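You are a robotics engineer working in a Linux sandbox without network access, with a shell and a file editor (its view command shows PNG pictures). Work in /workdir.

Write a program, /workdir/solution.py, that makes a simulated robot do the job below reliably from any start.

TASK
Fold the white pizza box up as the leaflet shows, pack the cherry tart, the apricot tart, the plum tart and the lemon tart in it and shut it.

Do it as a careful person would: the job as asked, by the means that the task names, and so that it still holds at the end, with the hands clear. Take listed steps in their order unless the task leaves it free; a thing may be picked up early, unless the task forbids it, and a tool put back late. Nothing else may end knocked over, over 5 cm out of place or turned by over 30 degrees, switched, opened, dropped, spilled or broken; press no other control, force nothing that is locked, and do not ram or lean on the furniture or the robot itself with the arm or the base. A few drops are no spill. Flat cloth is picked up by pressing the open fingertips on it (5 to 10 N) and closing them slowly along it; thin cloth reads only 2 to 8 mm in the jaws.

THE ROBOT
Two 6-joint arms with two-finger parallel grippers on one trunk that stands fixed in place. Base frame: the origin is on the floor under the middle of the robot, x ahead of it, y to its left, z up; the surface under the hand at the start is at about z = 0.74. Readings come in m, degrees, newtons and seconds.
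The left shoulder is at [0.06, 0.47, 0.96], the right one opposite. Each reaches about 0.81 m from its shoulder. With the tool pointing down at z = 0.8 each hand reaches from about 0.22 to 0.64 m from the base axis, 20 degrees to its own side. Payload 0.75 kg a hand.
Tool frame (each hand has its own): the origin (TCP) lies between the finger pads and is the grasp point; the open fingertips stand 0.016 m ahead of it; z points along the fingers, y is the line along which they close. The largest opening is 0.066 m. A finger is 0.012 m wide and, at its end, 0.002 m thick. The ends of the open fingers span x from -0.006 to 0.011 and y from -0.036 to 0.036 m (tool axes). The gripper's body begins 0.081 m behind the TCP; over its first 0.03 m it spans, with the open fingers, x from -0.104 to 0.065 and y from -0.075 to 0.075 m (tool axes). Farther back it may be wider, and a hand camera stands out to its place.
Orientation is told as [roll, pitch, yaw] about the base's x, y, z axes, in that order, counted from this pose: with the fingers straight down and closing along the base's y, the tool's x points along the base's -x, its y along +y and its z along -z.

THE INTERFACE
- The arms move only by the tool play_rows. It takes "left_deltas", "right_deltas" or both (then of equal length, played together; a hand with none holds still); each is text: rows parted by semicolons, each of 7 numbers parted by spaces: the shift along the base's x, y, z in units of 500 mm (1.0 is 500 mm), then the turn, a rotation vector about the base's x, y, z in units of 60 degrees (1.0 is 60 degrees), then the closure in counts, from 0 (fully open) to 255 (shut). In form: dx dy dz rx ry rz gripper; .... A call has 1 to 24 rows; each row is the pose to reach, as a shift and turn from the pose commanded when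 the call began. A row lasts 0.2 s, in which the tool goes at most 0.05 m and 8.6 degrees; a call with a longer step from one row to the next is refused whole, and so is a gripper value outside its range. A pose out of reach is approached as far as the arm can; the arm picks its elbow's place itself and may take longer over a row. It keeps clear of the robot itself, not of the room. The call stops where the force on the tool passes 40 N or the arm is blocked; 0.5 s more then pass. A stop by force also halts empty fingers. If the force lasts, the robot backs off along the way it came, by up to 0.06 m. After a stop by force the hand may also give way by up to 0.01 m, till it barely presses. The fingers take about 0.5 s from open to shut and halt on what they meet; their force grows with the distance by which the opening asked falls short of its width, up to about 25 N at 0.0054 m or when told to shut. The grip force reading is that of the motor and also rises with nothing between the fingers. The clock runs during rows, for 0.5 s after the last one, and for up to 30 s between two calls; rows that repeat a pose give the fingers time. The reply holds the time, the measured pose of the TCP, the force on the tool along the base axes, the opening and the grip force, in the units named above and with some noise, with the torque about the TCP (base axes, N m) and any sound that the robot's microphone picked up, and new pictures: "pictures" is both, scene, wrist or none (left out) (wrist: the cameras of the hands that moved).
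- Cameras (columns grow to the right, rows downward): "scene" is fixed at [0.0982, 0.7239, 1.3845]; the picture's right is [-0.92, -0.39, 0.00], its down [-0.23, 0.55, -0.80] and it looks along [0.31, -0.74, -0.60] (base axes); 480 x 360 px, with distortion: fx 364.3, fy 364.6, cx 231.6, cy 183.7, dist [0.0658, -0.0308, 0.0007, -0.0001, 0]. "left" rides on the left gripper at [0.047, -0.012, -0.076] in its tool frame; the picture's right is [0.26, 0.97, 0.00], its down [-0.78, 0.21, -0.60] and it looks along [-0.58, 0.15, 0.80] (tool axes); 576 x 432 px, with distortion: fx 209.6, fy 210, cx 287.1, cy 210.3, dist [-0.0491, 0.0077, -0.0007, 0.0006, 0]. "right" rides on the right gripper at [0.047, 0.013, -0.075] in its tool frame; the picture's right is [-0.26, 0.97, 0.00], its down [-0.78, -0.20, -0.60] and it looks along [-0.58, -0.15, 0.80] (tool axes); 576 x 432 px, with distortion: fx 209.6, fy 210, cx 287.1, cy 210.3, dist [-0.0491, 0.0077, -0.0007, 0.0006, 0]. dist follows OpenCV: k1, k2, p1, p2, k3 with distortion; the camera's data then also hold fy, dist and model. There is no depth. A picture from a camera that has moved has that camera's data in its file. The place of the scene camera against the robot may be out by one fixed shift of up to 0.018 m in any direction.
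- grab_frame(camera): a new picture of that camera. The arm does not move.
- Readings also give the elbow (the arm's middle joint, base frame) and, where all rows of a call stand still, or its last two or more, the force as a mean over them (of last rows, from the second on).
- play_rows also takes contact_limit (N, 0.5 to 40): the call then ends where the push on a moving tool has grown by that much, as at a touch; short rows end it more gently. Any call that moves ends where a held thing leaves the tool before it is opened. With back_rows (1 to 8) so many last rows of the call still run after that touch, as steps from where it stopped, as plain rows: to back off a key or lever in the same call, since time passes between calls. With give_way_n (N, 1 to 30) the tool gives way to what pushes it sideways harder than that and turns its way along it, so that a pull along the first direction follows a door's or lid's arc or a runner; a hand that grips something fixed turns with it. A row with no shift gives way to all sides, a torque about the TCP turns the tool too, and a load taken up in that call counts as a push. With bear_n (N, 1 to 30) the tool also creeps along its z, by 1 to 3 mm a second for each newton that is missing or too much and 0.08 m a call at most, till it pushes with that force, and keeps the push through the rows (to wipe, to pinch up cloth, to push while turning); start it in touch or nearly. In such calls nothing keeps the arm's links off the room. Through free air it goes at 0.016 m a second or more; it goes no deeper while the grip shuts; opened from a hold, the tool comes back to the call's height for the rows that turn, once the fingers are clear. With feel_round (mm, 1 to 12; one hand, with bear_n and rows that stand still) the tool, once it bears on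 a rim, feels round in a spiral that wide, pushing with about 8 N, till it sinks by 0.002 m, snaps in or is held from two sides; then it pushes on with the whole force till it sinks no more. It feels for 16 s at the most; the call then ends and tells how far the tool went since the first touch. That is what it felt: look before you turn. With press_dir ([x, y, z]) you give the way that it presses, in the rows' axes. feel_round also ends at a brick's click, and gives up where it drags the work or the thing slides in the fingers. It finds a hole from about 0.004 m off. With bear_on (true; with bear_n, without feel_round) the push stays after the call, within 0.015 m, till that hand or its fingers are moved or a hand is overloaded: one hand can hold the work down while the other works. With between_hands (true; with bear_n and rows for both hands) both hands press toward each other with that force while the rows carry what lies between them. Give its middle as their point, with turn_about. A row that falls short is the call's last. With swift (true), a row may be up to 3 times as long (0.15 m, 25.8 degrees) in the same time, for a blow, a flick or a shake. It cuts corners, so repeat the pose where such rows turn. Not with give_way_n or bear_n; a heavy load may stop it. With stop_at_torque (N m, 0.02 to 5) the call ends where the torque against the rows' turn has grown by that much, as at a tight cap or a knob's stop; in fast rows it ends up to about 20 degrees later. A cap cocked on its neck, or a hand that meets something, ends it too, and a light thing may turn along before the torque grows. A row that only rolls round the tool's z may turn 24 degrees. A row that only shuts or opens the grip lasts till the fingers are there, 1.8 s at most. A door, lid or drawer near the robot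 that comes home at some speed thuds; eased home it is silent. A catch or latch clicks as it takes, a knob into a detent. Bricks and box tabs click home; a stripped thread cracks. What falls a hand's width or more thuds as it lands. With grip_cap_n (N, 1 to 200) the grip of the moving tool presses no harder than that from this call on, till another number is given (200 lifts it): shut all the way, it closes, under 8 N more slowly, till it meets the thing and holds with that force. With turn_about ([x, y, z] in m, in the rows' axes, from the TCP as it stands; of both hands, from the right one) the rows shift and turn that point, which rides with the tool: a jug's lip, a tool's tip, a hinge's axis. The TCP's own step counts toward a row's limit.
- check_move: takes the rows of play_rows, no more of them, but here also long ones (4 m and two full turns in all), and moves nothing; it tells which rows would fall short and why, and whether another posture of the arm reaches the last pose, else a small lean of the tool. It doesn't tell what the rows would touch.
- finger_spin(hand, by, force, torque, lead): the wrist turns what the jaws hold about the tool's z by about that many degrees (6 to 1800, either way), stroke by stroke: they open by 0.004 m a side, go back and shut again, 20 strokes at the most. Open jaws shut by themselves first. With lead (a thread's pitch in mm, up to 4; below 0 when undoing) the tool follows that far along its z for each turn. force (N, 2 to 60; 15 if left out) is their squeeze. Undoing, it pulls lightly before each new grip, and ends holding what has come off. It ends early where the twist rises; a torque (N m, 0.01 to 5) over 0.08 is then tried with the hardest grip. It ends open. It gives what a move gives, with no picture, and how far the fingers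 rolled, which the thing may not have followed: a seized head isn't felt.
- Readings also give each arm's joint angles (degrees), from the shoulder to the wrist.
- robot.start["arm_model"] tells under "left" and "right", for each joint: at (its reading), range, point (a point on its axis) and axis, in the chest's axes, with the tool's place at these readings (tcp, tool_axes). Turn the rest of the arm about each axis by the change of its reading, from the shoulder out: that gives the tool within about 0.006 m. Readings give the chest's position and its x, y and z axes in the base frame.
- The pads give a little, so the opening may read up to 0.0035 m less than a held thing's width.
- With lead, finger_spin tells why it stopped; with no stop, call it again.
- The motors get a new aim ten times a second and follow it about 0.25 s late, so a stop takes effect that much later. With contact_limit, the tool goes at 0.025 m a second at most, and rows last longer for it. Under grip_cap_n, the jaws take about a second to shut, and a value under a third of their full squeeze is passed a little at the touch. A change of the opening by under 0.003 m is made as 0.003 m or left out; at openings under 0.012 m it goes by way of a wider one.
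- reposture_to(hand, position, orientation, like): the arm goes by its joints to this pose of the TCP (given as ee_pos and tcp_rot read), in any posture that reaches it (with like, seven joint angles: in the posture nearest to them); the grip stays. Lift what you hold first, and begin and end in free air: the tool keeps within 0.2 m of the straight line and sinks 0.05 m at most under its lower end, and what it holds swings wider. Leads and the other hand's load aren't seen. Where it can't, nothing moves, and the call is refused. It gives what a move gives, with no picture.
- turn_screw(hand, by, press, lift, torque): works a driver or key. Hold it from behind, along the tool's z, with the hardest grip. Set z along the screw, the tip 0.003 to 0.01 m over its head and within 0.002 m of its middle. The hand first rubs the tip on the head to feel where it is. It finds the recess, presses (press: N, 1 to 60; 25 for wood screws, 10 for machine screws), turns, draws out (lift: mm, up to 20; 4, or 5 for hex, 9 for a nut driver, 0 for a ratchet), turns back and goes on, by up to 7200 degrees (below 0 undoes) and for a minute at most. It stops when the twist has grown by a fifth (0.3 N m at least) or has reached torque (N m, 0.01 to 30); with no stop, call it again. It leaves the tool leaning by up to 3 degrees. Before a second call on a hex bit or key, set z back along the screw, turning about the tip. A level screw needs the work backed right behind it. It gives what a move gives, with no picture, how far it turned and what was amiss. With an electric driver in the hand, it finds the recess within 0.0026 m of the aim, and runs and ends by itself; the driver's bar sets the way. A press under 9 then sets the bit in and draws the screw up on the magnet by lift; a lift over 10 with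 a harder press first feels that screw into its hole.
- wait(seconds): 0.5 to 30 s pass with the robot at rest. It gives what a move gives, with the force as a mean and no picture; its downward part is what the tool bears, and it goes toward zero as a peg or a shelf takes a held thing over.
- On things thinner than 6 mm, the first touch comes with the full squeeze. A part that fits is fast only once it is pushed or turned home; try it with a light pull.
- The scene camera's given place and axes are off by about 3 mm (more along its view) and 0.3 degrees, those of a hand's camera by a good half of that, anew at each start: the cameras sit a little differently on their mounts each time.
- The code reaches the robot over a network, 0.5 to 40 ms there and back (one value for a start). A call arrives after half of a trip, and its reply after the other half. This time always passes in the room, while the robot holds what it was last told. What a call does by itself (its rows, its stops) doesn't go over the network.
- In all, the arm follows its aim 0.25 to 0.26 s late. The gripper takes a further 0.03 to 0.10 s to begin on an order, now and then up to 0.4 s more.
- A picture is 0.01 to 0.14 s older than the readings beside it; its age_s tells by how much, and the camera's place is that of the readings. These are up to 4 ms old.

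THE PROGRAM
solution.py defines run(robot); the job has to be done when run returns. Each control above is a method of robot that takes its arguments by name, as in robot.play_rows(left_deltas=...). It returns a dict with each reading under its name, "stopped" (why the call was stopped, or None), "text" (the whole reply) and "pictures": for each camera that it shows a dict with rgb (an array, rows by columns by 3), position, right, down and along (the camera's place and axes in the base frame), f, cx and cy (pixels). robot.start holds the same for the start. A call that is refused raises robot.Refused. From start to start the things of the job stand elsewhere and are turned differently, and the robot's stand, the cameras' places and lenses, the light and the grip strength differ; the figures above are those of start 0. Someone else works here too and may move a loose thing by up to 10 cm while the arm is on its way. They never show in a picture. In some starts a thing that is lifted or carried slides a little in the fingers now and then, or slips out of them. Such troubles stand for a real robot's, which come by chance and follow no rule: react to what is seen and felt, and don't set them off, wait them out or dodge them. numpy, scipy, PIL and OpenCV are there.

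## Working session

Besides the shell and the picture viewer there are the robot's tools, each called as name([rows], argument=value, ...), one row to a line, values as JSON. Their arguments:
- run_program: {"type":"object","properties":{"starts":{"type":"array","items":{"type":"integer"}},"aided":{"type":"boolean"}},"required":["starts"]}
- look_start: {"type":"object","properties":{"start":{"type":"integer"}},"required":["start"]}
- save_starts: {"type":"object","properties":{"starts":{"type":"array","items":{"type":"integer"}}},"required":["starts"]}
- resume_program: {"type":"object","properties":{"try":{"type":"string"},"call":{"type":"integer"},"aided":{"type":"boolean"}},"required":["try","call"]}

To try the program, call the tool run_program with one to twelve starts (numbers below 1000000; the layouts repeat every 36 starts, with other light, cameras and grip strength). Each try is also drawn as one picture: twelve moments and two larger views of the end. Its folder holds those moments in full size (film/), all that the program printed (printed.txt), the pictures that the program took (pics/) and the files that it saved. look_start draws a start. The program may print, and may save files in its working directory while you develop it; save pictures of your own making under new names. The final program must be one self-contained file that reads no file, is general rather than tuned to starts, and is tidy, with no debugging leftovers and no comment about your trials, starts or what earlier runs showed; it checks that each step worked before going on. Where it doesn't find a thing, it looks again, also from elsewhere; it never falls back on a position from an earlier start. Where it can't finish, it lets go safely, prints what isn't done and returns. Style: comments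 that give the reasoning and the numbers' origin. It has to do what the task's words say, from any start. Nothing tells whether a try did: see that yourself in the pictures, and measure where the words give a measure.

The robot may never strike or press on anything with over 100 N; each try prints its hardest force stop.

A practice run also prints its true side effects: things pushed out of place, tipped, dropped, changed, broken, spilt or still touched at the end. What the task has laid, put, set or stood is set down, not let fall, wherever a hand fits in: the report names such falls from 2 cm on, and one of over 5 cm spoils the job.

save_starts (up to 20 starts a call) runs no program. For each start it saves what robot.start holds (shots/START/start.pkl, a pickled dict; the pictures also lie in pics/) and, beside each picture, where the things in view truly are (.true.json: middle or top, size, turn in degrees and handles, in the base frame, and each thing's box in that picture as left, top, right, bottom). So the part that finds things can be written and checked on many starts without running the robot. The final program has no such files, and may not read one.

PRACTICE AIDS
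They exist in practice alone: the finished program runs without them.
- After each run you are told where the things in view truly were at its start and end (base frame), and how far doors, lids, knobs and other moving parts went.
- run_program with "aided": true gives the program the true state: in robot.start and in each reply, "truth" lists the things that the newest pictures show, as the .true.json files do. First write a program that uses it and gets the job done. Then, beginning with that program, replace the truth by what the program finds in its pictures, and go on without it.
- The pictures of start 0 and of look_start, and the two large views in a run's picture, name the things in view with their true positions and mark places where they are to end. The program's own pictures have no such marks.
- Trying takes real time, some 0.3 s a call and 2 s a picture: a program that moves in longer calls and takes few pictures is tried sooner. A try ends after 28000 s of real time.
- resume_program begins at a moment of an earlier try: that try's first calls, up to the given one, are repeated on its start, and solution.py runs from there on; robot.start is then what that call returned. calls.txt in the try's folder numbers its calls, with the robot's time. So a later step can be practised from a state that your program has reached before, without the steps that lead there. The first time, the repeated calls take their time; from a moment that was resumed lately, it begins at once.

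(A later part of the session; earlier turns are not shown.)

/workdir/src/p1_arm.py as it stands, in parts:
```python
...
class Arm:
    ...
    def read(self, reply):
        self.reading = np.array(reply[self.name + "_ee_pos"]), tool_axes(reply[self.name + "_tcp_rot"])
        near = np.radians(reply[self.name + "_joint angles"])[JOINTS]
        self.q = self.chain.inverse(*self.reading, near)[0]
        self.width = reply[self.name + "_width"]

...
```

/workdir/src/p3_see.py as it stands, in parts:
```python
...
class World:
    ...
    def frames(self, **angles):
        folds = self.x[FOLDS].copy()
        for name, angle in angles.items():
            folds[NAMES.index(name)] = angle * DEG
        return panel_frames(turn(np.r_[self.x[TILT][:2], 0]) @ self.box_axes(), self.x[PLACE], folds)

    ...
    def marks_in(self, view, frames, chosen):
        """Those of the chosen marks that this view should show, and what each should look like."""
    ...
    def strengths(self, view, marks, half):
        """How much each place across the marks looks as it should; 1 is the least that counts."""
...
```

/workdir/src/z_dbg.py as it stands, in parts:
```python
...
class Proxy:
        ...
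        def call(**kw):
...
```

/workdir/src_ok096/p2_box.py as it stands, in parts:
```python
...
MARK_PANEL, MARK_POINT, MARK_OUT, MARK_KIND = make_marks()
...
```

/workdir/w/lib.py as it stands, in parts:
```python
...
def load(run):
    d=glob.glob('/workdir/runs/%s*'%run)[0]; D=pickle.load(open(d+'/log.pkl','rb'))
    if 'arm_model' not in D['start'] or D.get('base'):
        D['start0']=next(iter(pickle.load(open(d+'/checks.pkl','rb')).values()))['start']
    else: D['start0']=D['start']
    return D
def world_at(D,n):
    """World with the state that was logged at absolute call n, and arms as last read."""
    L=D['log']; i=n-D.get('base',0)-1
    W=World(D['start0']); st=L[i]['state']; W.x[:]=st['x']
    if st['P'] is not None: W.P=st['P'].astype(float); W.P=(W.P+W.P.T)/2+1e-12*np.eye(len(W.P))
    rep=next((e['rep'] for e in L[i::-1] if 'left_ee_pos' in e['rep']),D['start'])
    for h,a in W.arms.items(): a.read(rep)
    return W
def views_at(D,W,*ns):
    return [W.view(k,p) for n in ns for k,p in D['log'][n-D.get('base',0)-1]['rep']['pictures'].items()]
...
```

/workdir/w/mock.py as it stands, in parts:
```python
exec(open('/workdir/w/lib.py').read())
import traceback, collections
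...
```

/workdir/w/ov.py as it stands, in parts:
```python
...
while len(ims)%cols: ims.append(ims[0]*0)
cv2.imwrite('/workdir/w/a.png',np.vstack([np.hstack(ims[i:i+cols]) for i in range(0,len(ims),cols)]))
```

```bash
cd /workdir && cat > w/miss.py <<'EOF'
exec(open('/workdir/w/lib.py').read())
# miss.py RUN scale cols call[@statecall] ... : due marks found (green) or missed (red); others blue/cyan
D=load(sys.argv[1]); sc=float(sys.argv[2]); cols=int(sys.argv[3]); ims=[]
for a in sys.argv[4:]:
    n,_,m=a.partition('@'); n=int(n); W=world_at(D,n); W.x[:]=D['log'][int(m or n+1)-D['base']-1]['state']['x']
    for v in views_at(D,W,n):
        im=(255*(np.clip(v.rgb,0,255)/255)**0.75).astype(np.uint8)[:,:,::-1]; im=cv2.resize(im,None,fx=sc,fy=sc,interpolation=cv2.INTER_CUBIC)
        M=W.marks_in(v,W.frames(),np.ones(len(MARK_PANEL),bool)); steps,st,us=W.strengths(v,M,3); ok=st[:,np.abs(steps)<2].max(1)>1; us=us[:,len(steps)//2]
        for p,o,d,u in zip(M['pixels'],ok,M['due'],us):
            if u: cv2.circle(im,tuple(np.round((p+0.5)*sc-0.5).astype(int)),2 if d else 1,((0,200,0) if o else (0,0,255)) if d else ((255,255,0) if o else (255,0,0)),-1)
        cv2.putText(im,'%s %.0f/%.0f'%(a,(ok*M['due']*us*M['weight']).sum(),(M['due']*us*M['weight']).sum()),(4,18),0,0.6,(0,255,255),1); ims.append(cv2.resize(im,(int(576*sc),int(432*sc))))
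while len(ims)%cols: ims.append(ims[0]*0)
cv2.imwrite('/workdir/w/a.png',np.vstack([np.hstack(ims[i:i+cols]) for i in range(0,len(ims),cols)]))
EOF
python3 w/miss.py 100 1.2 2 274 286@288 287
```

```text
(no output)
```

View /workdir/w/a.png

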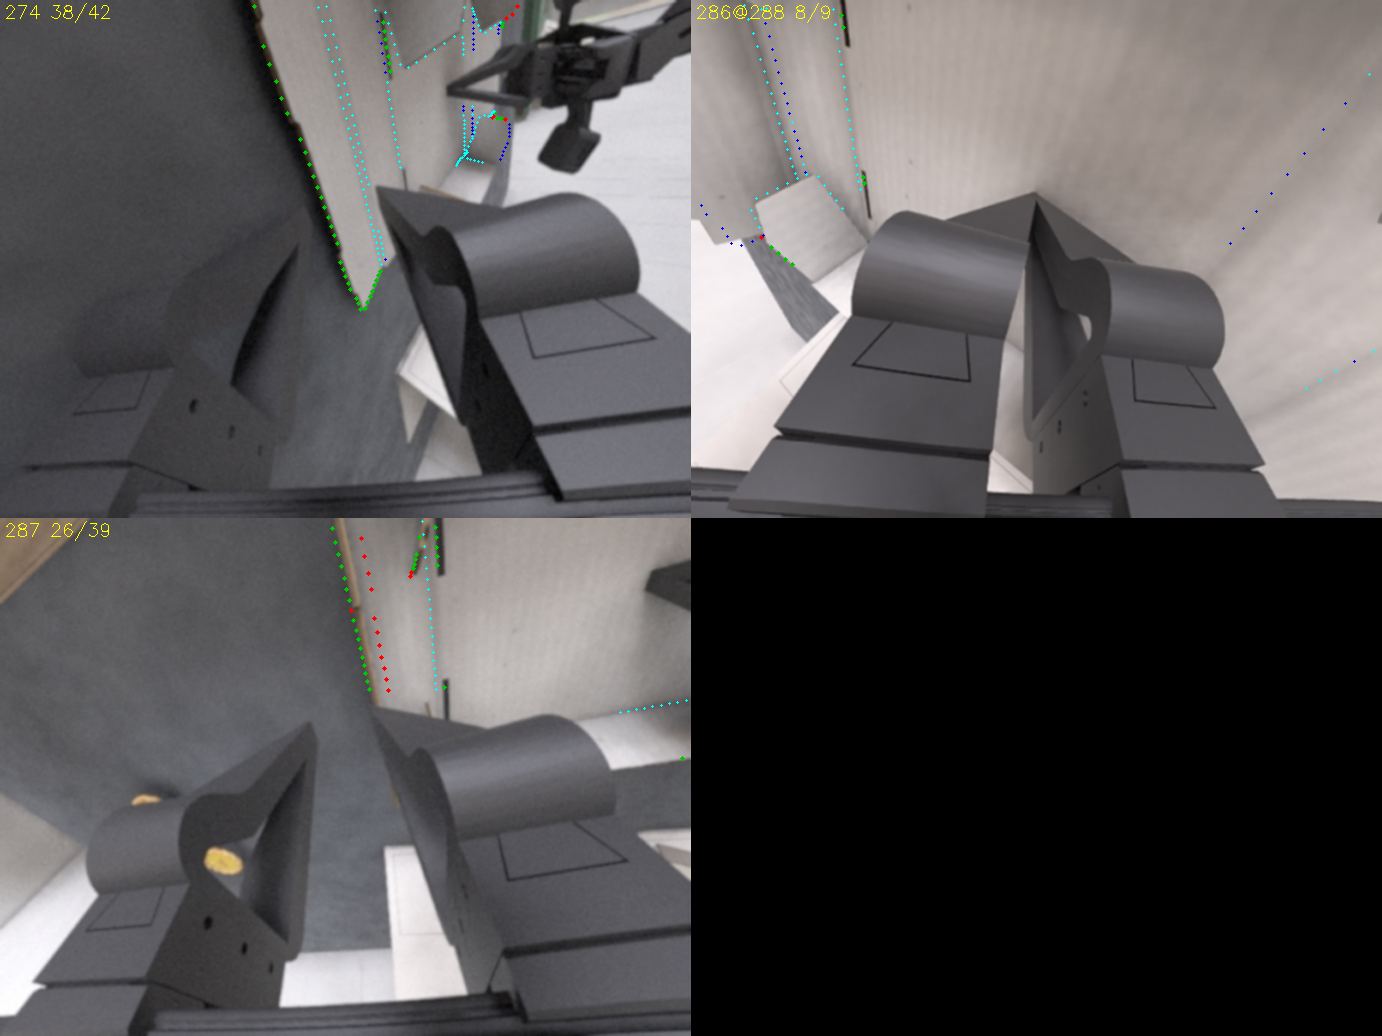

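```bash
cd /workdir && cat mk.sh && wc -l src/*.py
```

```text
#!/bin/bash
# [PEEK='"a","b"'] mk.sh until tries [run step]  : development build;  mk.sh final : the program alone
cd /workdir
if [ "$1" = final ]; then cat src/p?_*.py > solution.py; else
echo "{\"until\": ${1:-99}, \"tries\": ${2:-3}, \"resume\": [\"${3:-}\", ${4:-0}], \"peek\": [${PEEK:-}]}" > cfg.json
cat src/p?_*.py src/z_dbg.py > solution.py; fi
python3 -m py_compile solution.py && python3 -m pyflakes solution.py 2>/dev/null | grep -v imported; true
   186 src/p1_arm.py
   124 src/p2_box.py
   473 src/p3_see.py
   310 src/p4_move.py
   335 src/p5_fold.py
   473 src/p6_job.py
    90 src/z_dbg.py
  1991 total
```

```bash
cd /workdir && cat src/p3_see.py
```

```text
# ---------------------------------------------------------------------------------------------
# Seeing. One Kalman filter holds the errors of both arms and of the scene camera, the place of
# the box and the angle of each fold. Every picture corrects it by the card's edges.

def block(xs, ys, zs):
    return np.array([(x, y, z) for x in xs for y in ys for z in zs]) * MM


def finger_corners(width, s):
    """Corners of a finger in the tool frame: a wedge that thickens toward its root."""
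    w = width / 2 / MM
    levels = [((-0.5, 9.5), (0, 2.5), 16), ((-12, 25), (2, 21), -36), ((-17, 32), (3, 25), -49), ((-19, 27), (4, 26), -68)]
    return np.vstack([block(xs, [s * (w + y) for y in ys], [z]) for xs, ys, z in levels])


def arm_solids(arm):
    """Corner points of convex solids that cover an arm: fingers first."""
    p, R, _, points = arm.true_pose(arm.q)
    hand = [finger_corners(arm.width, s) for s in SIDES] + [
        block((-35, 35), (-70, 70), (-70, -125)), block((-110, 65), (-25, 25), (-75, -135)),
        block((-35, 35), (-35, 35), (-125, -225))]
    cube = block((-45, 45), (-45, 45), (-45, 45))
    links = [np.vstack([points[a] + cube, points[b] + cube]) for a, b in ((0, 1), (1, 2), (2, 4))]
    return [solid @ R.T + p for solid in hand] + links


CELL = 3 * MM       # PLAN is a grid over all of the table that the arms can reach
PLAN = np.stack(np.meshgrid(np.arange(0.08, 0.82, CELL), np.arange(-0.74, 0.74, CELL), indexing="ij"), 2)


class View:
    """One picture with its lens; the camera's pose comes from the filter."""

    def __init__(self, picture, arm=None):
        self.arm = arm
        self.rgb = cv2.GaussianBlur(picture["rgb"].astype(np.float32), (0, 0), 0.7)
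        self.shade = np.log(self.rgb.mean(2) + 12)
        self.warmth = (self.rgb[..., 0] - self.rgb[..., 2]) / (self.rgb.sum(2) + 30)
        self.focal = np.array([picture["f"], picture.get("fy", picture["f"])])
        self.centre = np.array([picture["cx"], picture["cy"]])
        self.dist = np.array(picture.get("dist", np.zeros(5)), float)
        axes = Rotation.from_matrix(np.column_stack([picture[k] for k in ("right", "down", "along")])).as_matrix()
        self.told = np.array(picture["position"], float), axes
        self.eye, self.axes = self.told
        if arm:
            self.q, (p, R) = arm.q.copy(), arm.reading
            self.mount = R.T @ (self.eye - p), R.T @ axes

    def project(self, points):
        """Pixels of points, and whether each lies before the camera and in the picture."""
        local = (points - self.eye) @ self.axes
        xy = local[:, :2] / np.maximum(local[:, 2:], 0.004)
        r2 = (xy ** 2).sum(1, keepdims=True)
        k1, k2, p1, p2, k3 = self.dist
        r = np.minimum(r2, 3.5 if self.arm else 1.0)    # the lens model holds only so far out
        cross = 2 * xy[:, :1] * xy[:, 1:]
        tangential = (r2 == r) * (cross * [p1, p2] + (r + 2 * xy ** 2) * [p2, p1])
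        pixels = (xy * (1 + r * (k1 + r * (k2 + r * k3))) + tangential) * self.focal + self.centre
        inside = (pixels > 3).all(1) & (pixels < np.array(self.shade.shape[::-1]) - 4).all(1)
        return pixels, inside & (local[:, 2] > 0.02)

    def plan(self, level, *layers):
        """Layers of the picture as they lie on a level plane (PLAN), and where that is in sight."""
        pixels, seen = self.project(np.column_stack([PLAN.reshape(-1, 2), np.full(PLAN.size // 2, level)]))
        pixels = pixels.astype(np.float32).reshape(PLAN.shape)
        hidden, *layers = (cv2.remap(layer, pixels, None, cv2.INTER_LINEAR) for layer in (self.hidden, *layers))
        steep = np.linalg.norm(PLAN - self.eye[:2], axis=2) < 2.5 * (self.eye[2] - level)
        return seen.reshape(steep.shape) & steep & (hidden == 0), *layers

    def hide(self, solids):
        """Mark the pixels behind these solids as unusable."""
        mask = np.zeros(self.shade.shape, np.uint8)
        for corners in solids:
            depth = (corners - self.eye) @ self.axes[:, 2] - 0.005
            a, b = np.nonzero((depth[:, None] > 0) & (depth[None] <= 0))
            cuts = corners[a] + (corners[b] - corners[a]) * (depth[a] / (depth[a] - depth[b]))[:, None]
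            front = np.vstack([corners[depth > 0], cuts])
            if len(front) > 2:
                # straight edges bend in the lens, so points between the corners count too
                between = np.vstack([(front[:, None] * t + front[None] * (1 - t)).reshape(-1, 3) for t in (0.25, 0.5)])
                pixels = np.clip(self.project(between)[0], -20000, 20000)
                cv2.fillConvexPoly(mask, cv2.convexHull(pixels.astype(np.int32)), 1)
        if self.arm:
            mask[int(0.8 * len(mask)):] = 1             # the finger rail
        self.hidden = cv2.dilate(mask, np.ones((11, 11) if self.arm else (5, 5), np.uint8))

    def across(self, points, along):
        """Pixels, image normals, and pixels per metre across lines through these points."""
        pixels, seen = self.project(points)
        slopes = np.stack([(self.project(points + 1e-4 * e)[0] - pixels) / 1e-4 for e in np.eye(3)], 2)
        tangent = np.einsum("nij,nj->ni", slopes, along)
        normal = tangent[:, ::-1] * [1, -1] / (np.linalg.norm(tangent, axis=1)[:, None] + 1e-9)
        return pixels, seen, normal, np.einsum("ni,nij->nj", normal, slopes), np.linalg.norm(tangent, axis=1)

    def profiles(self, pixels, normal, half):
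        """Brightness (log) and warmth across lines in half-pixel steps, and where they may be used."""
        steps = np.arange(-half, half + 0.1, 0.5)
        rows, cols = (pixels[:, i:i + 1] + normal[:, i:i + 1] * steps for i in (1, 0))
        shade, warmth = (sum(map_coordinates(layer, [rows + d * normal[:, :1], cols - d * normal[:, 1:]], order=1,
                                             mode="nearest") for d in (-2, 0, 2)) / 3
                         for layer in (self.shade, self.warmth))
        return steps, shade, warmth, map_coordinates(self.hidden, [rows, cols], order=0, cval=1) == 0


def peak(steps, score, strength):
    """Place of each row's highest score, refined on the parabola through its strength."""
    k = np.clip(score.argmax(1), 1, len(steps) - 2)
    a, b, c = (strength[np.arange(len(k)), k + d] for d in (-1, 0, 1))
    bend = np.minimum(a - 2 * b + c, -1e-9)
    found = (score[np.arange(len(k)), k] > 0) & (b >= a) & (b >= c)
    return steps[k] + np.clip(0.25 * (a - c) / bend, -0.25, 0.25), found


ARM_STATE = {"left": slice(0, 30), "right": slice(30, 60)}
SCENE, PLACE, TILT, FOLDS = slice(60, 66), slice(66, 69), slice(69, 72), slice(72, 72 + len(NAMES))
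SIZE = FOLDS.stop
YAW = TILT.start + 2
VAGUE = 12              # a fold in more doubt than this (degrees) is looked for, not just corrected
# A finger's outline as its camera sees it, from and to (tool frame, y outward from the pad):
# its end, its far ridge and its near ridge. Measured in pictures.
FINGER_LINES = np.array([[(8, -0.3, 16), (1, -0.3, 16)], [(-1.7, 0, 13), (-7.7, 1.5, -4)],
                         [(8.7, 6, 13), (13.3, 9.8, -4)]]) * MM


class World:
    def __init__(self, start):
        self.x = np.zeros(SIZE)
        self.x[PLACE.start + 2] = TABLE + CARD / 2
        self.P = np.diag(np.r_[ARM_SPREAD, ARM_SPREAD, [10 * MM] * 3, [0.3 * DEG] * 3, 0.02, 0.02, 0.3 * MM,
                               0.05 * DEG, 0.05 * DEG, 3 * DEG, [0.2 * DEG] * len(NAMES)] ** 2)
        self.arms = {hand: Arm(hand, start, self.x[ARM_STATE[hand]]) for hand in HANDS}

    # ---- the box as now believed

    @property
    def sense(self):
        """1 with the lid to the robot's left. With -1 the box's frame is mirrored, so that
        its x still points away from the robot and the hands merely swap their parts."""
        return 1 if np.cos(self.x[YAW]) > 0 else -1

    def box_axes(self):
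        return turn(UP * self.x[YAW]) * [self.sense, 1, 1]

    def at(self, x, y, z=0.0):
        """Base-frame point for millimetres in the box's frame, z counted from the table."""
        return np.r_[self.x[PLACE][:2], TABLE] + self.towards(x, y, z) * MM

    def towards(self, x, y, z=0.0):
        return self.box_axes() @ np.array([x, y, z], float)

    def local(self, point):
        return self.box_axes().T @ (point - self.at(0, 0)) / MM

    def angle(self, name):
        return self.x[FOLDS][NAMES.index(name)] / DEG

    def doubt(self, name):
        k = FOLDS.start + NAMES.index(name)
        return np.sqrt(self.P[k, k]) / DEG

    def frames(self, **angles):
        folds = self.x[FOLDS].copy()
        for name, angle in angles.items():
            folds[NAMES.index(name)] = angle * DEG
        return panel_frames(turn(np.r_[self.x[TILT][:2], 0]) @ self.box_axes(), self.x[PLACE], folds)

    def corners(self):
        """The corners of each panel as it now stands."""
        return [np.c_[PANELS[name][3], np.zeros(len(PANELS[name][3]))] @ R.T + t for name, (R, t) in self.frames().items()]

    def top(self):
        """Height of the box's highest corner over the table (mm)."""
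        return (np.vstack(self.corners())[:, 2].max() - TABLE) / MM

    def reset(self, k, value, spread):
        self.x[k] = value
        self.P[k, :] = self.P[:, k] = 0
        self.P[k, k] = spread ** 2

    def expect(self, name, angle, spread):
        self.reset(FOLDS.start + NAMES.index(name), angle * DEG, spread * DEG)

    def forget_play(self, arm):
        for k in np.arange(SIZE)[ARM_STATE[arm.name]][PLAY]:
            self.reset(k, 0, JOINT_PLAY)

    def loosen(self, shift):
        """Allow for the box having slid (mm), its raised folds having crept, and the joints' play."""
        spread = np.zeros(SIZE)
        spread[PLACE][:2], spread[YAW] = shift * MM, shift / 3 * DEG
        spread[FOLDS] = DEG * (np.abs(self.x[FOLDS]) > 3 * DEG) * (np.diag(self.P)[FOLDS] < (3 * DEG) ** 2)
        for state in ARM_STATE.values():
            spread[state][PLAY] = JOINT_PLAY / 3
        self.P += np.diag(spread ** 2)

    # ---- cameras

    def view(self, name, picture):
        view = View(picture, self.arms.get(name))
        self.aim(view)
        solids = {hand: arm_solids(arm) for hand, arm in self.arms.items()}
        view.hide([s for hand in HANDS for s in (solids[hand][:2] + solids[hand][5:7] if hand == name else solids[hand])])
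        return view

    def aim(self, view):
        """Set the view's true pose; return how its shift and turn follow the state."""
        by_state = np.zeros((6, SIZE))
        if view.arm is None:
            view.eye, view.axes = view.told[0] + self.x[SCENE][:3], turn(self.x[SCENE][3:]) @ view.told[1]
            by_state[:, SCENE] = np.eye(6)
            return by_state
        arm, e = view.arm, view.arm.errors
        p, R, axes, points = arm.true_pose(view.q)
        view.eye, view.axes = p + R @ (view.mount[0] + e[EYE_SHIFT]), R @ turn(e[EYE_TURN]) @ view.mount[1]
        J = by_state[:, ARM_STATE[arm.name]]
        J[:, ZERO] = J[:, PLAY] = np.vstack([np.cross(axes, view.eye - points).T, axes.T])
        J[:, FLEX] = J[:, ZERO] * levers(p, R, axes, points)
        J[:3, FOOT_SHIFT], J[:3, EYE_SHIFT], J[3:, EYE_TURN] = np.eye(3), R, R
        J[:, FOOT_TURN] = np.vstack([-skew(view.eye - points[0]), np.eye(3)])
        return by_state

    # ---- measuring

    def marks_in(self, view, frames, chosen):
        """Those of the chosen marks that this view should show, and what each should look like."""
        panel, kind = MARK_PANEL[chosen], MARK_KIND[chosen]
        Rs, ts = (np.array([frames[name][i] for name in NAMES]) for i in (0, 1))
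        R = Rs[panel]
        points = np.einsum("nij,nj->ni", R, MARK_POINT[chosen]) + ts[panel]
        out, face = np.einsum("nij,nj->ni", R, MARK_OUT[chosen]), R[:, :, 2]
        _, seen, normal, slope, stretch = view.across(points, np.cross(face, out))
        scale = np.linalg.norm(slope, axis=1) + 1e-9
        facing = (slope * out).sum(1) / scale
        normal, slope = (v * np.where(facing < 0, -1, 1)[:, None] for v in (normal, slope))
        back = view.eye - points
        thick = (slope * face).sum(1) * CARD            # pixels that the cut covers
        band = (kind == FLUTED) & ((back * out).sum(1) > 0) & (np.abs(thick) > 2.5)
        # a band is seen even edge-on, so its line of sight is tried a little clear of the card
        seen &= (band | (np.abs(facing) > 0.08)) & (
            first_hit(frames, view.eye, points + out * MM * band[:, None])[1] > np.linalg.norm(back, axis=1) - 4 * MM)
        # white card ends at the face that lies farther out in the picture; at a brown cut, at the nearer face
        nearer = points + face * (np.sign((back * face).sum(1)) * CARD / 2)[:, None]
        rim = points + face * (np.sign(thick) * CARD / 2)[:, None]
        beyond = slope / scale[:, None] ** 2
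        behind = first_hit(frames, view.eye, rim + 1.5 * beyond)[0]
        level = (behind >= 0) & (np.abs((Rs[behind, :, 2] * face).sum(1)) > 0.97)
        line = (kind == SLOT) | (kind == HINGE) & level
        clear = (behind < 0) & (first_hit(frames, view.eye, rim + 5 * beyond)[0] < 0) & ~line & ~band
        step = (behind >= 0) & ~level & ~line & ~band
        near_face = line | step & (kind == HINGE) | (kind == FLUTED)
        points = np.where(band[:, None], points, np.where(near_face[:, None], nearer, rim))
        # beyond x = 0.63 the white leaflet or the wall may lie behind an edge, so that it needn't show
        ground = view.eye[:2] - back[:, :2] * ((view.eye[2] - TABLE) / np.maximum(back[:, 2], 1e-6))[:, None]
        dark = (ground[:, 0] < 0.63) & (np.abs(ground[:, 1]) < 0.6)
        marks = dict(panel=panel, points=points, pixels=view.project(points)[0], normal=normal, slope=slope,
                     clear=clear, band=band, slot=kind == SLOT, line=line, sure=clear | band | (kind == SLOT),
                     due=clear & dark | band | (kind == SLOT),
                     weight=np.minimum(1.0, stretch * 5.5 * MM / 7))    # crowded marks repeat one another
        return {key: value[seen & (clear | band | line | step)] for key, value in marks.items()}

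    def strengths(self, view, marks, half):
        """How much each place across the marks looks as it should; 1 is the least that counts."""
        steps, shade, warmth, usable = view.profiles(marks["pixels"], marks["normal"], half + 4)
        fall = -2 * gaussian_filter1d(shade, 1.5, axis=1, order=1)
        dip, ridge = (gaussian_filter1d(v - v.mean(1, keepdims=True), 5, axis=1, order=2, truncate=5) * 25
                      for v in (shade, -warmth))
        clear, band, slot, line = (marks[key][:, None] for key in ("clear", "band", "slot", "line"))
        # card is over twice as bright as the table; folds and creases differ by a few per cent
        strength = np.select([clear, band, slot, line], [fall / 0.06, ridge / 0.012, dip / 0.05, dip / 0.008],
                             np.abs(fall) / 0.012)
        strength[~marks["sure"][:, None] & (gaussian_filter1d(np.abs(fall), 4, axis=1) > 0.07)] = 0
        return steps[8:-8], strength[:, 8:-8] * usable[:, 8:-8], usable[:, 8:-8]

    def jacobian(self, view, frames, marks):
        """Change of each mark's place across its line with the state."""
        points, slope = marks["points"], marks["slope"]
        H = -np.hstack([slope, np.cross(points - view.eye, slope)]) @ self.aim(view)
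        H[:, PLACE], H[:, TILT] = slope, np.cross(points - self.x[PLACE], slope)
        for k, name in enumerate(NAMES[1:], 1):
            (R, t), (_, point, axis, _) = frames[name], PANELS[name]
            lever = np.cross(points - R @ point - t, slope) @ (R @ axis) * self.sense
            H[:, FOLDS.start + k] = MOVED_BY[marks["panel"], k] * lever
        return H

    def vague(self):
        return np.sqrt(np.diag(self.P)[FOLDS]) > VAGUE * DEG

    def update(self, views):
        """Fit the state to the views. Returns the share of the card's outline found in place."""
        start, inverse = self.x.copy(), np.linalg.inv(self.P)
        chosen = ~MOVED_BY[MARK_PANEL][:, self.vague()].any(1)
        # the search band starts as wide as the doubt and narrows to the sharpness of an edge
        for narrow in (1, 0.8, 0.6, 0.45, 0.3, 0.2, 0.12, 0.06, 0, 0):
            frames, information, pull, tally = self.frames(), inverse.copy(), inverse @ (start - self.x), np.zeros(2)
            for view in views:
                self.aim(view)
                marks = self.marks_in(view, frames, chosen)
                if not len(marks["panel"]):
                    continue
                H = self.jacobian(view, frames, marks)
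                wide = 1.2 + narrow * np.minimum(np.sqrt(((H @ self.P) * H).sum(1)), 16)
                steps, strength, usable = self.strengths(view, marks, np.ceil(2.5 * wide.max()))
                near = np.exp(-0.5 * (steps / (1.5 * wide[:, None])) ** 2) * (np.abs(steps) < 2.5 * wide[:, None])
                offset, ok = peak(steps, np.sqrt(np.maximum(strength, 0)) * (strength > 1) * near, strength)
                ok &= marks["sure"] | (wide < 4)        # faint lines are mistaken from afar
                noise = np.where(marks["sure"], 1.0, 2.5) * np.maximum(1, wide / 2)
                weight = ok * marks["weight"] / noise ** 2 / (1 + (offset / wide) ** 2) ** 2
                information += (H * weight[:, None]).T @ H
                pull += H.T @ (weight * offset)
                counted = marks["due"] * usable[:, len(steps) // 2] * marks["weight"]
                tally += (counted * ok * (np.abs(offset) < 2)).sum(), counted.sum()
            self.x += np.linalg.solve(information, pull)
        self.P = np.linalg.inv(information)
        for view in views:
            self.aim(view)
        return tally[0] / max(tally[1], 10)

    def agreement(self, views, frames, chosen):
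        """Chosen marks that are found near their place, less half of those that are missing."""
        total = 0.0
        for view in views:
            marks = self.marks_in(view, frames, chosen)
            if len(marks["panel"]):
                _, strength, usable = self.strengths(view, marks, 3)
                found = np.clip(strength.max(1) - 0.5, 0, 1)
                total += (marks["weight"] * usable.all(1) * np.select([marks["due"], marks["sure"]], [1.5 * found - 0.5, found], 0.2 * found - 0.1)).sum()
        return total

    def scan(self, views, name):
        """The angle at which a vague fold best agrees with the views; None if none does."""
        k = NAMES.index(name)
        others = self.vague() & (np.arange(len(NAMES)) != k)
        chosen = MOVED_BY[MARK_PANEL, k] & ~MOVED_BY[MARK_PANEL][:, others].any(1)
        middle, doubt = self.angle(name), self.doubt(name)
        angles = np.arange(max(-3, middle - 2 * doubt), min(110, middle + 2 * doubt), 2.0)
        scores = np.array([self.agreement(views, self.frames(**{name: angle}), chosen) for angle in angles])
        scores = gaussian_filter1d(scores, 0.7)
        return angles[scores.argmax()] if scores.max() > 1.5 else None

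    def fit(self, views):
        """Like update, but vague folds are looked for first, with the box fitted without them."""
        names = [name for name, vague in zip(NAMES, self.vague()) if vague]
        if names:
            before = self.x.copy(), self.P.copy()
            self.update(views)
            found = {}
            for name in names:
                angle = self.scan(views, name)
                if angle is not None:
                    found[name] = angle
                    self.expect(name, angle, 4)
            self.x[:], self.P = before
            for name, angle in found.items():
                self.expect(name, angle, 4)
        return self.update(views)

    # ---- finding the box afresh

    def likeness(self, view, card):
        """For each cell of PLAN: how well the card's outline would fit with the box shifted there."""
        half = 150
        shape = np.zeros((2 * half + 1,) * 2, np.uint8)
        for corners in self.corners():
            rays = corners - view.eye
            shadow = view.eye + rays * ((TABLE - view.eye[2]) / np.minimum(rays[:, 2], -0.02))[:, None]
            cells = (shadow - self.x[PLACE])[:, 1::-1] / CELL + half
            cv2.fillConvexPoly(shape, np.round(np.clip(cells, -5000, 5000)).astype(np.int32), 1)
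        around = cv2.dilate(shape, np.ones((17, 17), np.uint8)) - shape
        template = shape / max(shape.sum(), 1) - around / max(around.sum(), 1)
        return cv2.filter2D(card, -1, template.astype(np.float32), borderType=cv2.BORDER_CONSTANT)

    def search(self, views, turns, reach, blur):
        """Place and yaw, within these turns (degrees) and reach (m) of the present ones, at which
        the bright patch in the views best fits the box. The views may disagree by blur (m)."""
        cards = []
        for view in views:
            seen, shade, warmth = view.plan(TABLE, view.shade, view.warmth)
            seen &= warmth < np.median(view.warmth) + 0.08      # neither crust nor a wooden floor
            levels = np.clip(shade * 40, 0, 255).astype(np.uint8)
            split = cv2.threshold(levels[seen], 0, 255, cv2.THRESH_OTSU)[0] if seen.any() else 0
            cards.append((np.where(levels > split, 1, -1) * seen).astype(np.float32))
        within = np.linalg.norm(PLAN - self.x[PLACE][:2], axis=2) < reach
        slack = np.ones((2 * int(blur / CELL) + 1,) * 2, np.uint8)
        yaw, results = self.x[YAW], []
        for change in turns:
            self.x[YAW] = yaw + change * DEG
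            maps = [self.likeness(view, card) for view, card in zip(views, cards)]
            score = np.where(within, sum(cv2.dilate(m, slack) + m / 2 for m in maps), -np.inf)
            results.append((score.max(), *PLAN.reshape(-1, 2)[score.argmax()], self.x[YAW]))
        self.x[YAW] = yaw
        return max(results)[1:]

    def place(self, x, y, yaw, shift, turned):
        self.reset(PLACE.start, x, shift * MM)
        self.reset(PLACE.start + 1, y, shift * MM)
        self.reset(YAW, yaw, turned * DEG)

    # ---- the fingertips

    def sight_fingertips(self, view):
        """Learn from the outline of the open fingers how the camera sits; False if it doesn't show."""
        arm, prior = view.arm, self.x.copy()
        lines = np.vstack([FINGER_LINES * [1, s, 1] + [0, s * arm.width / 2, 0] for s in SIDES])
        along = np.repeat(lines[:, 1] - lines[:, 0], 5, 0)
        points = np.repeat(lines[:, 0], 5, 0) + along * np.tile(np.linspace(0.1, 0.9, 5), 6)[:, None]
        inside = np.repeat(lines.reshape(2, -1, 3).mean(1), 15, 0)
        for half in (11, 6, 3, 3):
            self.aim(view)
            p, R = arm.true_pose(view.q)[:2]
            pixels, _, normal, slope, _ = view.across(points @ R.T + p, along @ R.T)
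            outward = np.sign(((pixels - view.project(inside @ R.T + p)[0]) * normal).sum(1))
            steps, shade = view.profiles(pixels, normal * outward[:, None], half + 4)[:2]
            rise = gaussian_filter1d(np.exp(shade), 1.5, axis=1, order=1)[:, 8:-8]
            offset, ok = peak(steps[8:-8], rise * (rise > 0.03 * np.exp(shade[:, 8:-8])), rise)
            H = np.zeros((len(points), SIZE))
            H[:, ARM_STATE[arm.name]][:, EYE_SHIFT] = -slope @ R
            H[:, ARM_STATE[arm.name]][:, EYE_TURN] = -np.cross(points @ R.T + p - view.eye, slope) @ R
            noise = np.where(ok, 0.4 + 0.6 * np.abs(offset) / np.sqrt(half), 1e3)
            gain = self.P @ H.T @ np.linalg.inv(H @ self.P @ H.T + np.diag(noise ** 2))
            self.x[:] = prior + gain @ (offset * outward + H @ (self.x - prior))
        if np.sum(ok & (np.abs(offset) < 0.7)) < 24:
            self.x[:] = prior
            return False
        self.P -= gain @ H @ self.P
        return True


# ---- the tarts: dark cups, 56 mm wide and 22 mm high, with a rim of crust round the filling

TART_RADIUS, TART_TOP = 28 * MM, 21 * MM
# In the order of packing: hue of each filling (degrees, the table taken as grey), and the log
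# of its red against that of its crust.
FILLINGS = {"cherry": (4, -0.18), "apricot": (27, 0.16), "plum": (-8, -0.6), "lemon": (46, 0.19)}


def ring(inner, outer):
    radius = np.hypot(*np.mgrid[-15:16, -15:16]) * CELL
    weights = np.clip(np.minimum(radius - inner, outer - radius) / CELL + 0.5, 0, 1)
    return (weights / weights.sum()).astype(np.float32)


def find_tarts(view, level=TABLE):
    """name -> (middle, its spread in m) of the tarts standing on this level that the view shows."""
    seen, warmth, rgb = view.plan(level + TART_TOP, view.warmth, view.rgb)
    if not seen.any():
        return {}
    crust = np.clip((warmth - np.median(warmth[seen]) - 0.05) / 0.1, 0, 1)
    kernels = ring(21 * MM, TART_RADIUS), ring(TART_RADIUS + MM, 36 * MM), ring(6 * MM, 15 * MM)
    shares = [np.maximum(cv2.filter2D(seen.astype(np.float32), -1, k), 1e-3) for k in kernels]

    def mean(layer, k):
        return cv2.filter2D(layer * seen, -1, kernels[k]) / shares[k]

    score = (mean(crust, 0) - mean(crust, 1)) * (np.minimum.reduce(shares) > 0.55)
    peaks = (score > 0.5) & (score == cv2.dilate(score, np.ones((15, 15), np.uint8)))
    red, green, blue = (mean(rgb[..., c], 2) / np.median(rgb[..., c][seen]) for c in range(3))
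    hue = np.degrees(np.arctan2(np.sqrt(3) * (green - blue), 2 * red - green - blue))
    redness = np.log((mean(rgb[..., 0], 2) + 8) / (mean(rgb[..., 0], 0) + 8))
    found = []
    for i, j in np.argwhere(peaks[2:-2, 2:-2]) + 2:
        near = slice(i - 2, i + 3), slice(j - 2, j + 3)
        weights = np.maximum(score[near] - 0.7 * score[i, j], 0)
        middle = np.einsum("ij,ijk->k", weights, PLAN[near]) / weights.sum()
        # an error of aim grows with the distance and with the slant of the view
        slanted = np.sum((np.r_[middle, level] - view.eye) ** 2) / (view.eye[2] - level)
        spread = MM + (0.02 if view.arm else 0.006) * slanted / shares[0][i, j] ** 2
        unlike, name = min((np.hypot((hue[i, j] - h) / 10, (redness[i, j] - r) / 0.15), name)
                           for name, (h, r) in FILLINGS.items())
        if spread < 16 * MM:
            found.append((unlike, name, tuple(middle), spread))
    return {name: (np.array(middle), spread) for _, name, middle, spread in sorted(found, reverse=True)}
```

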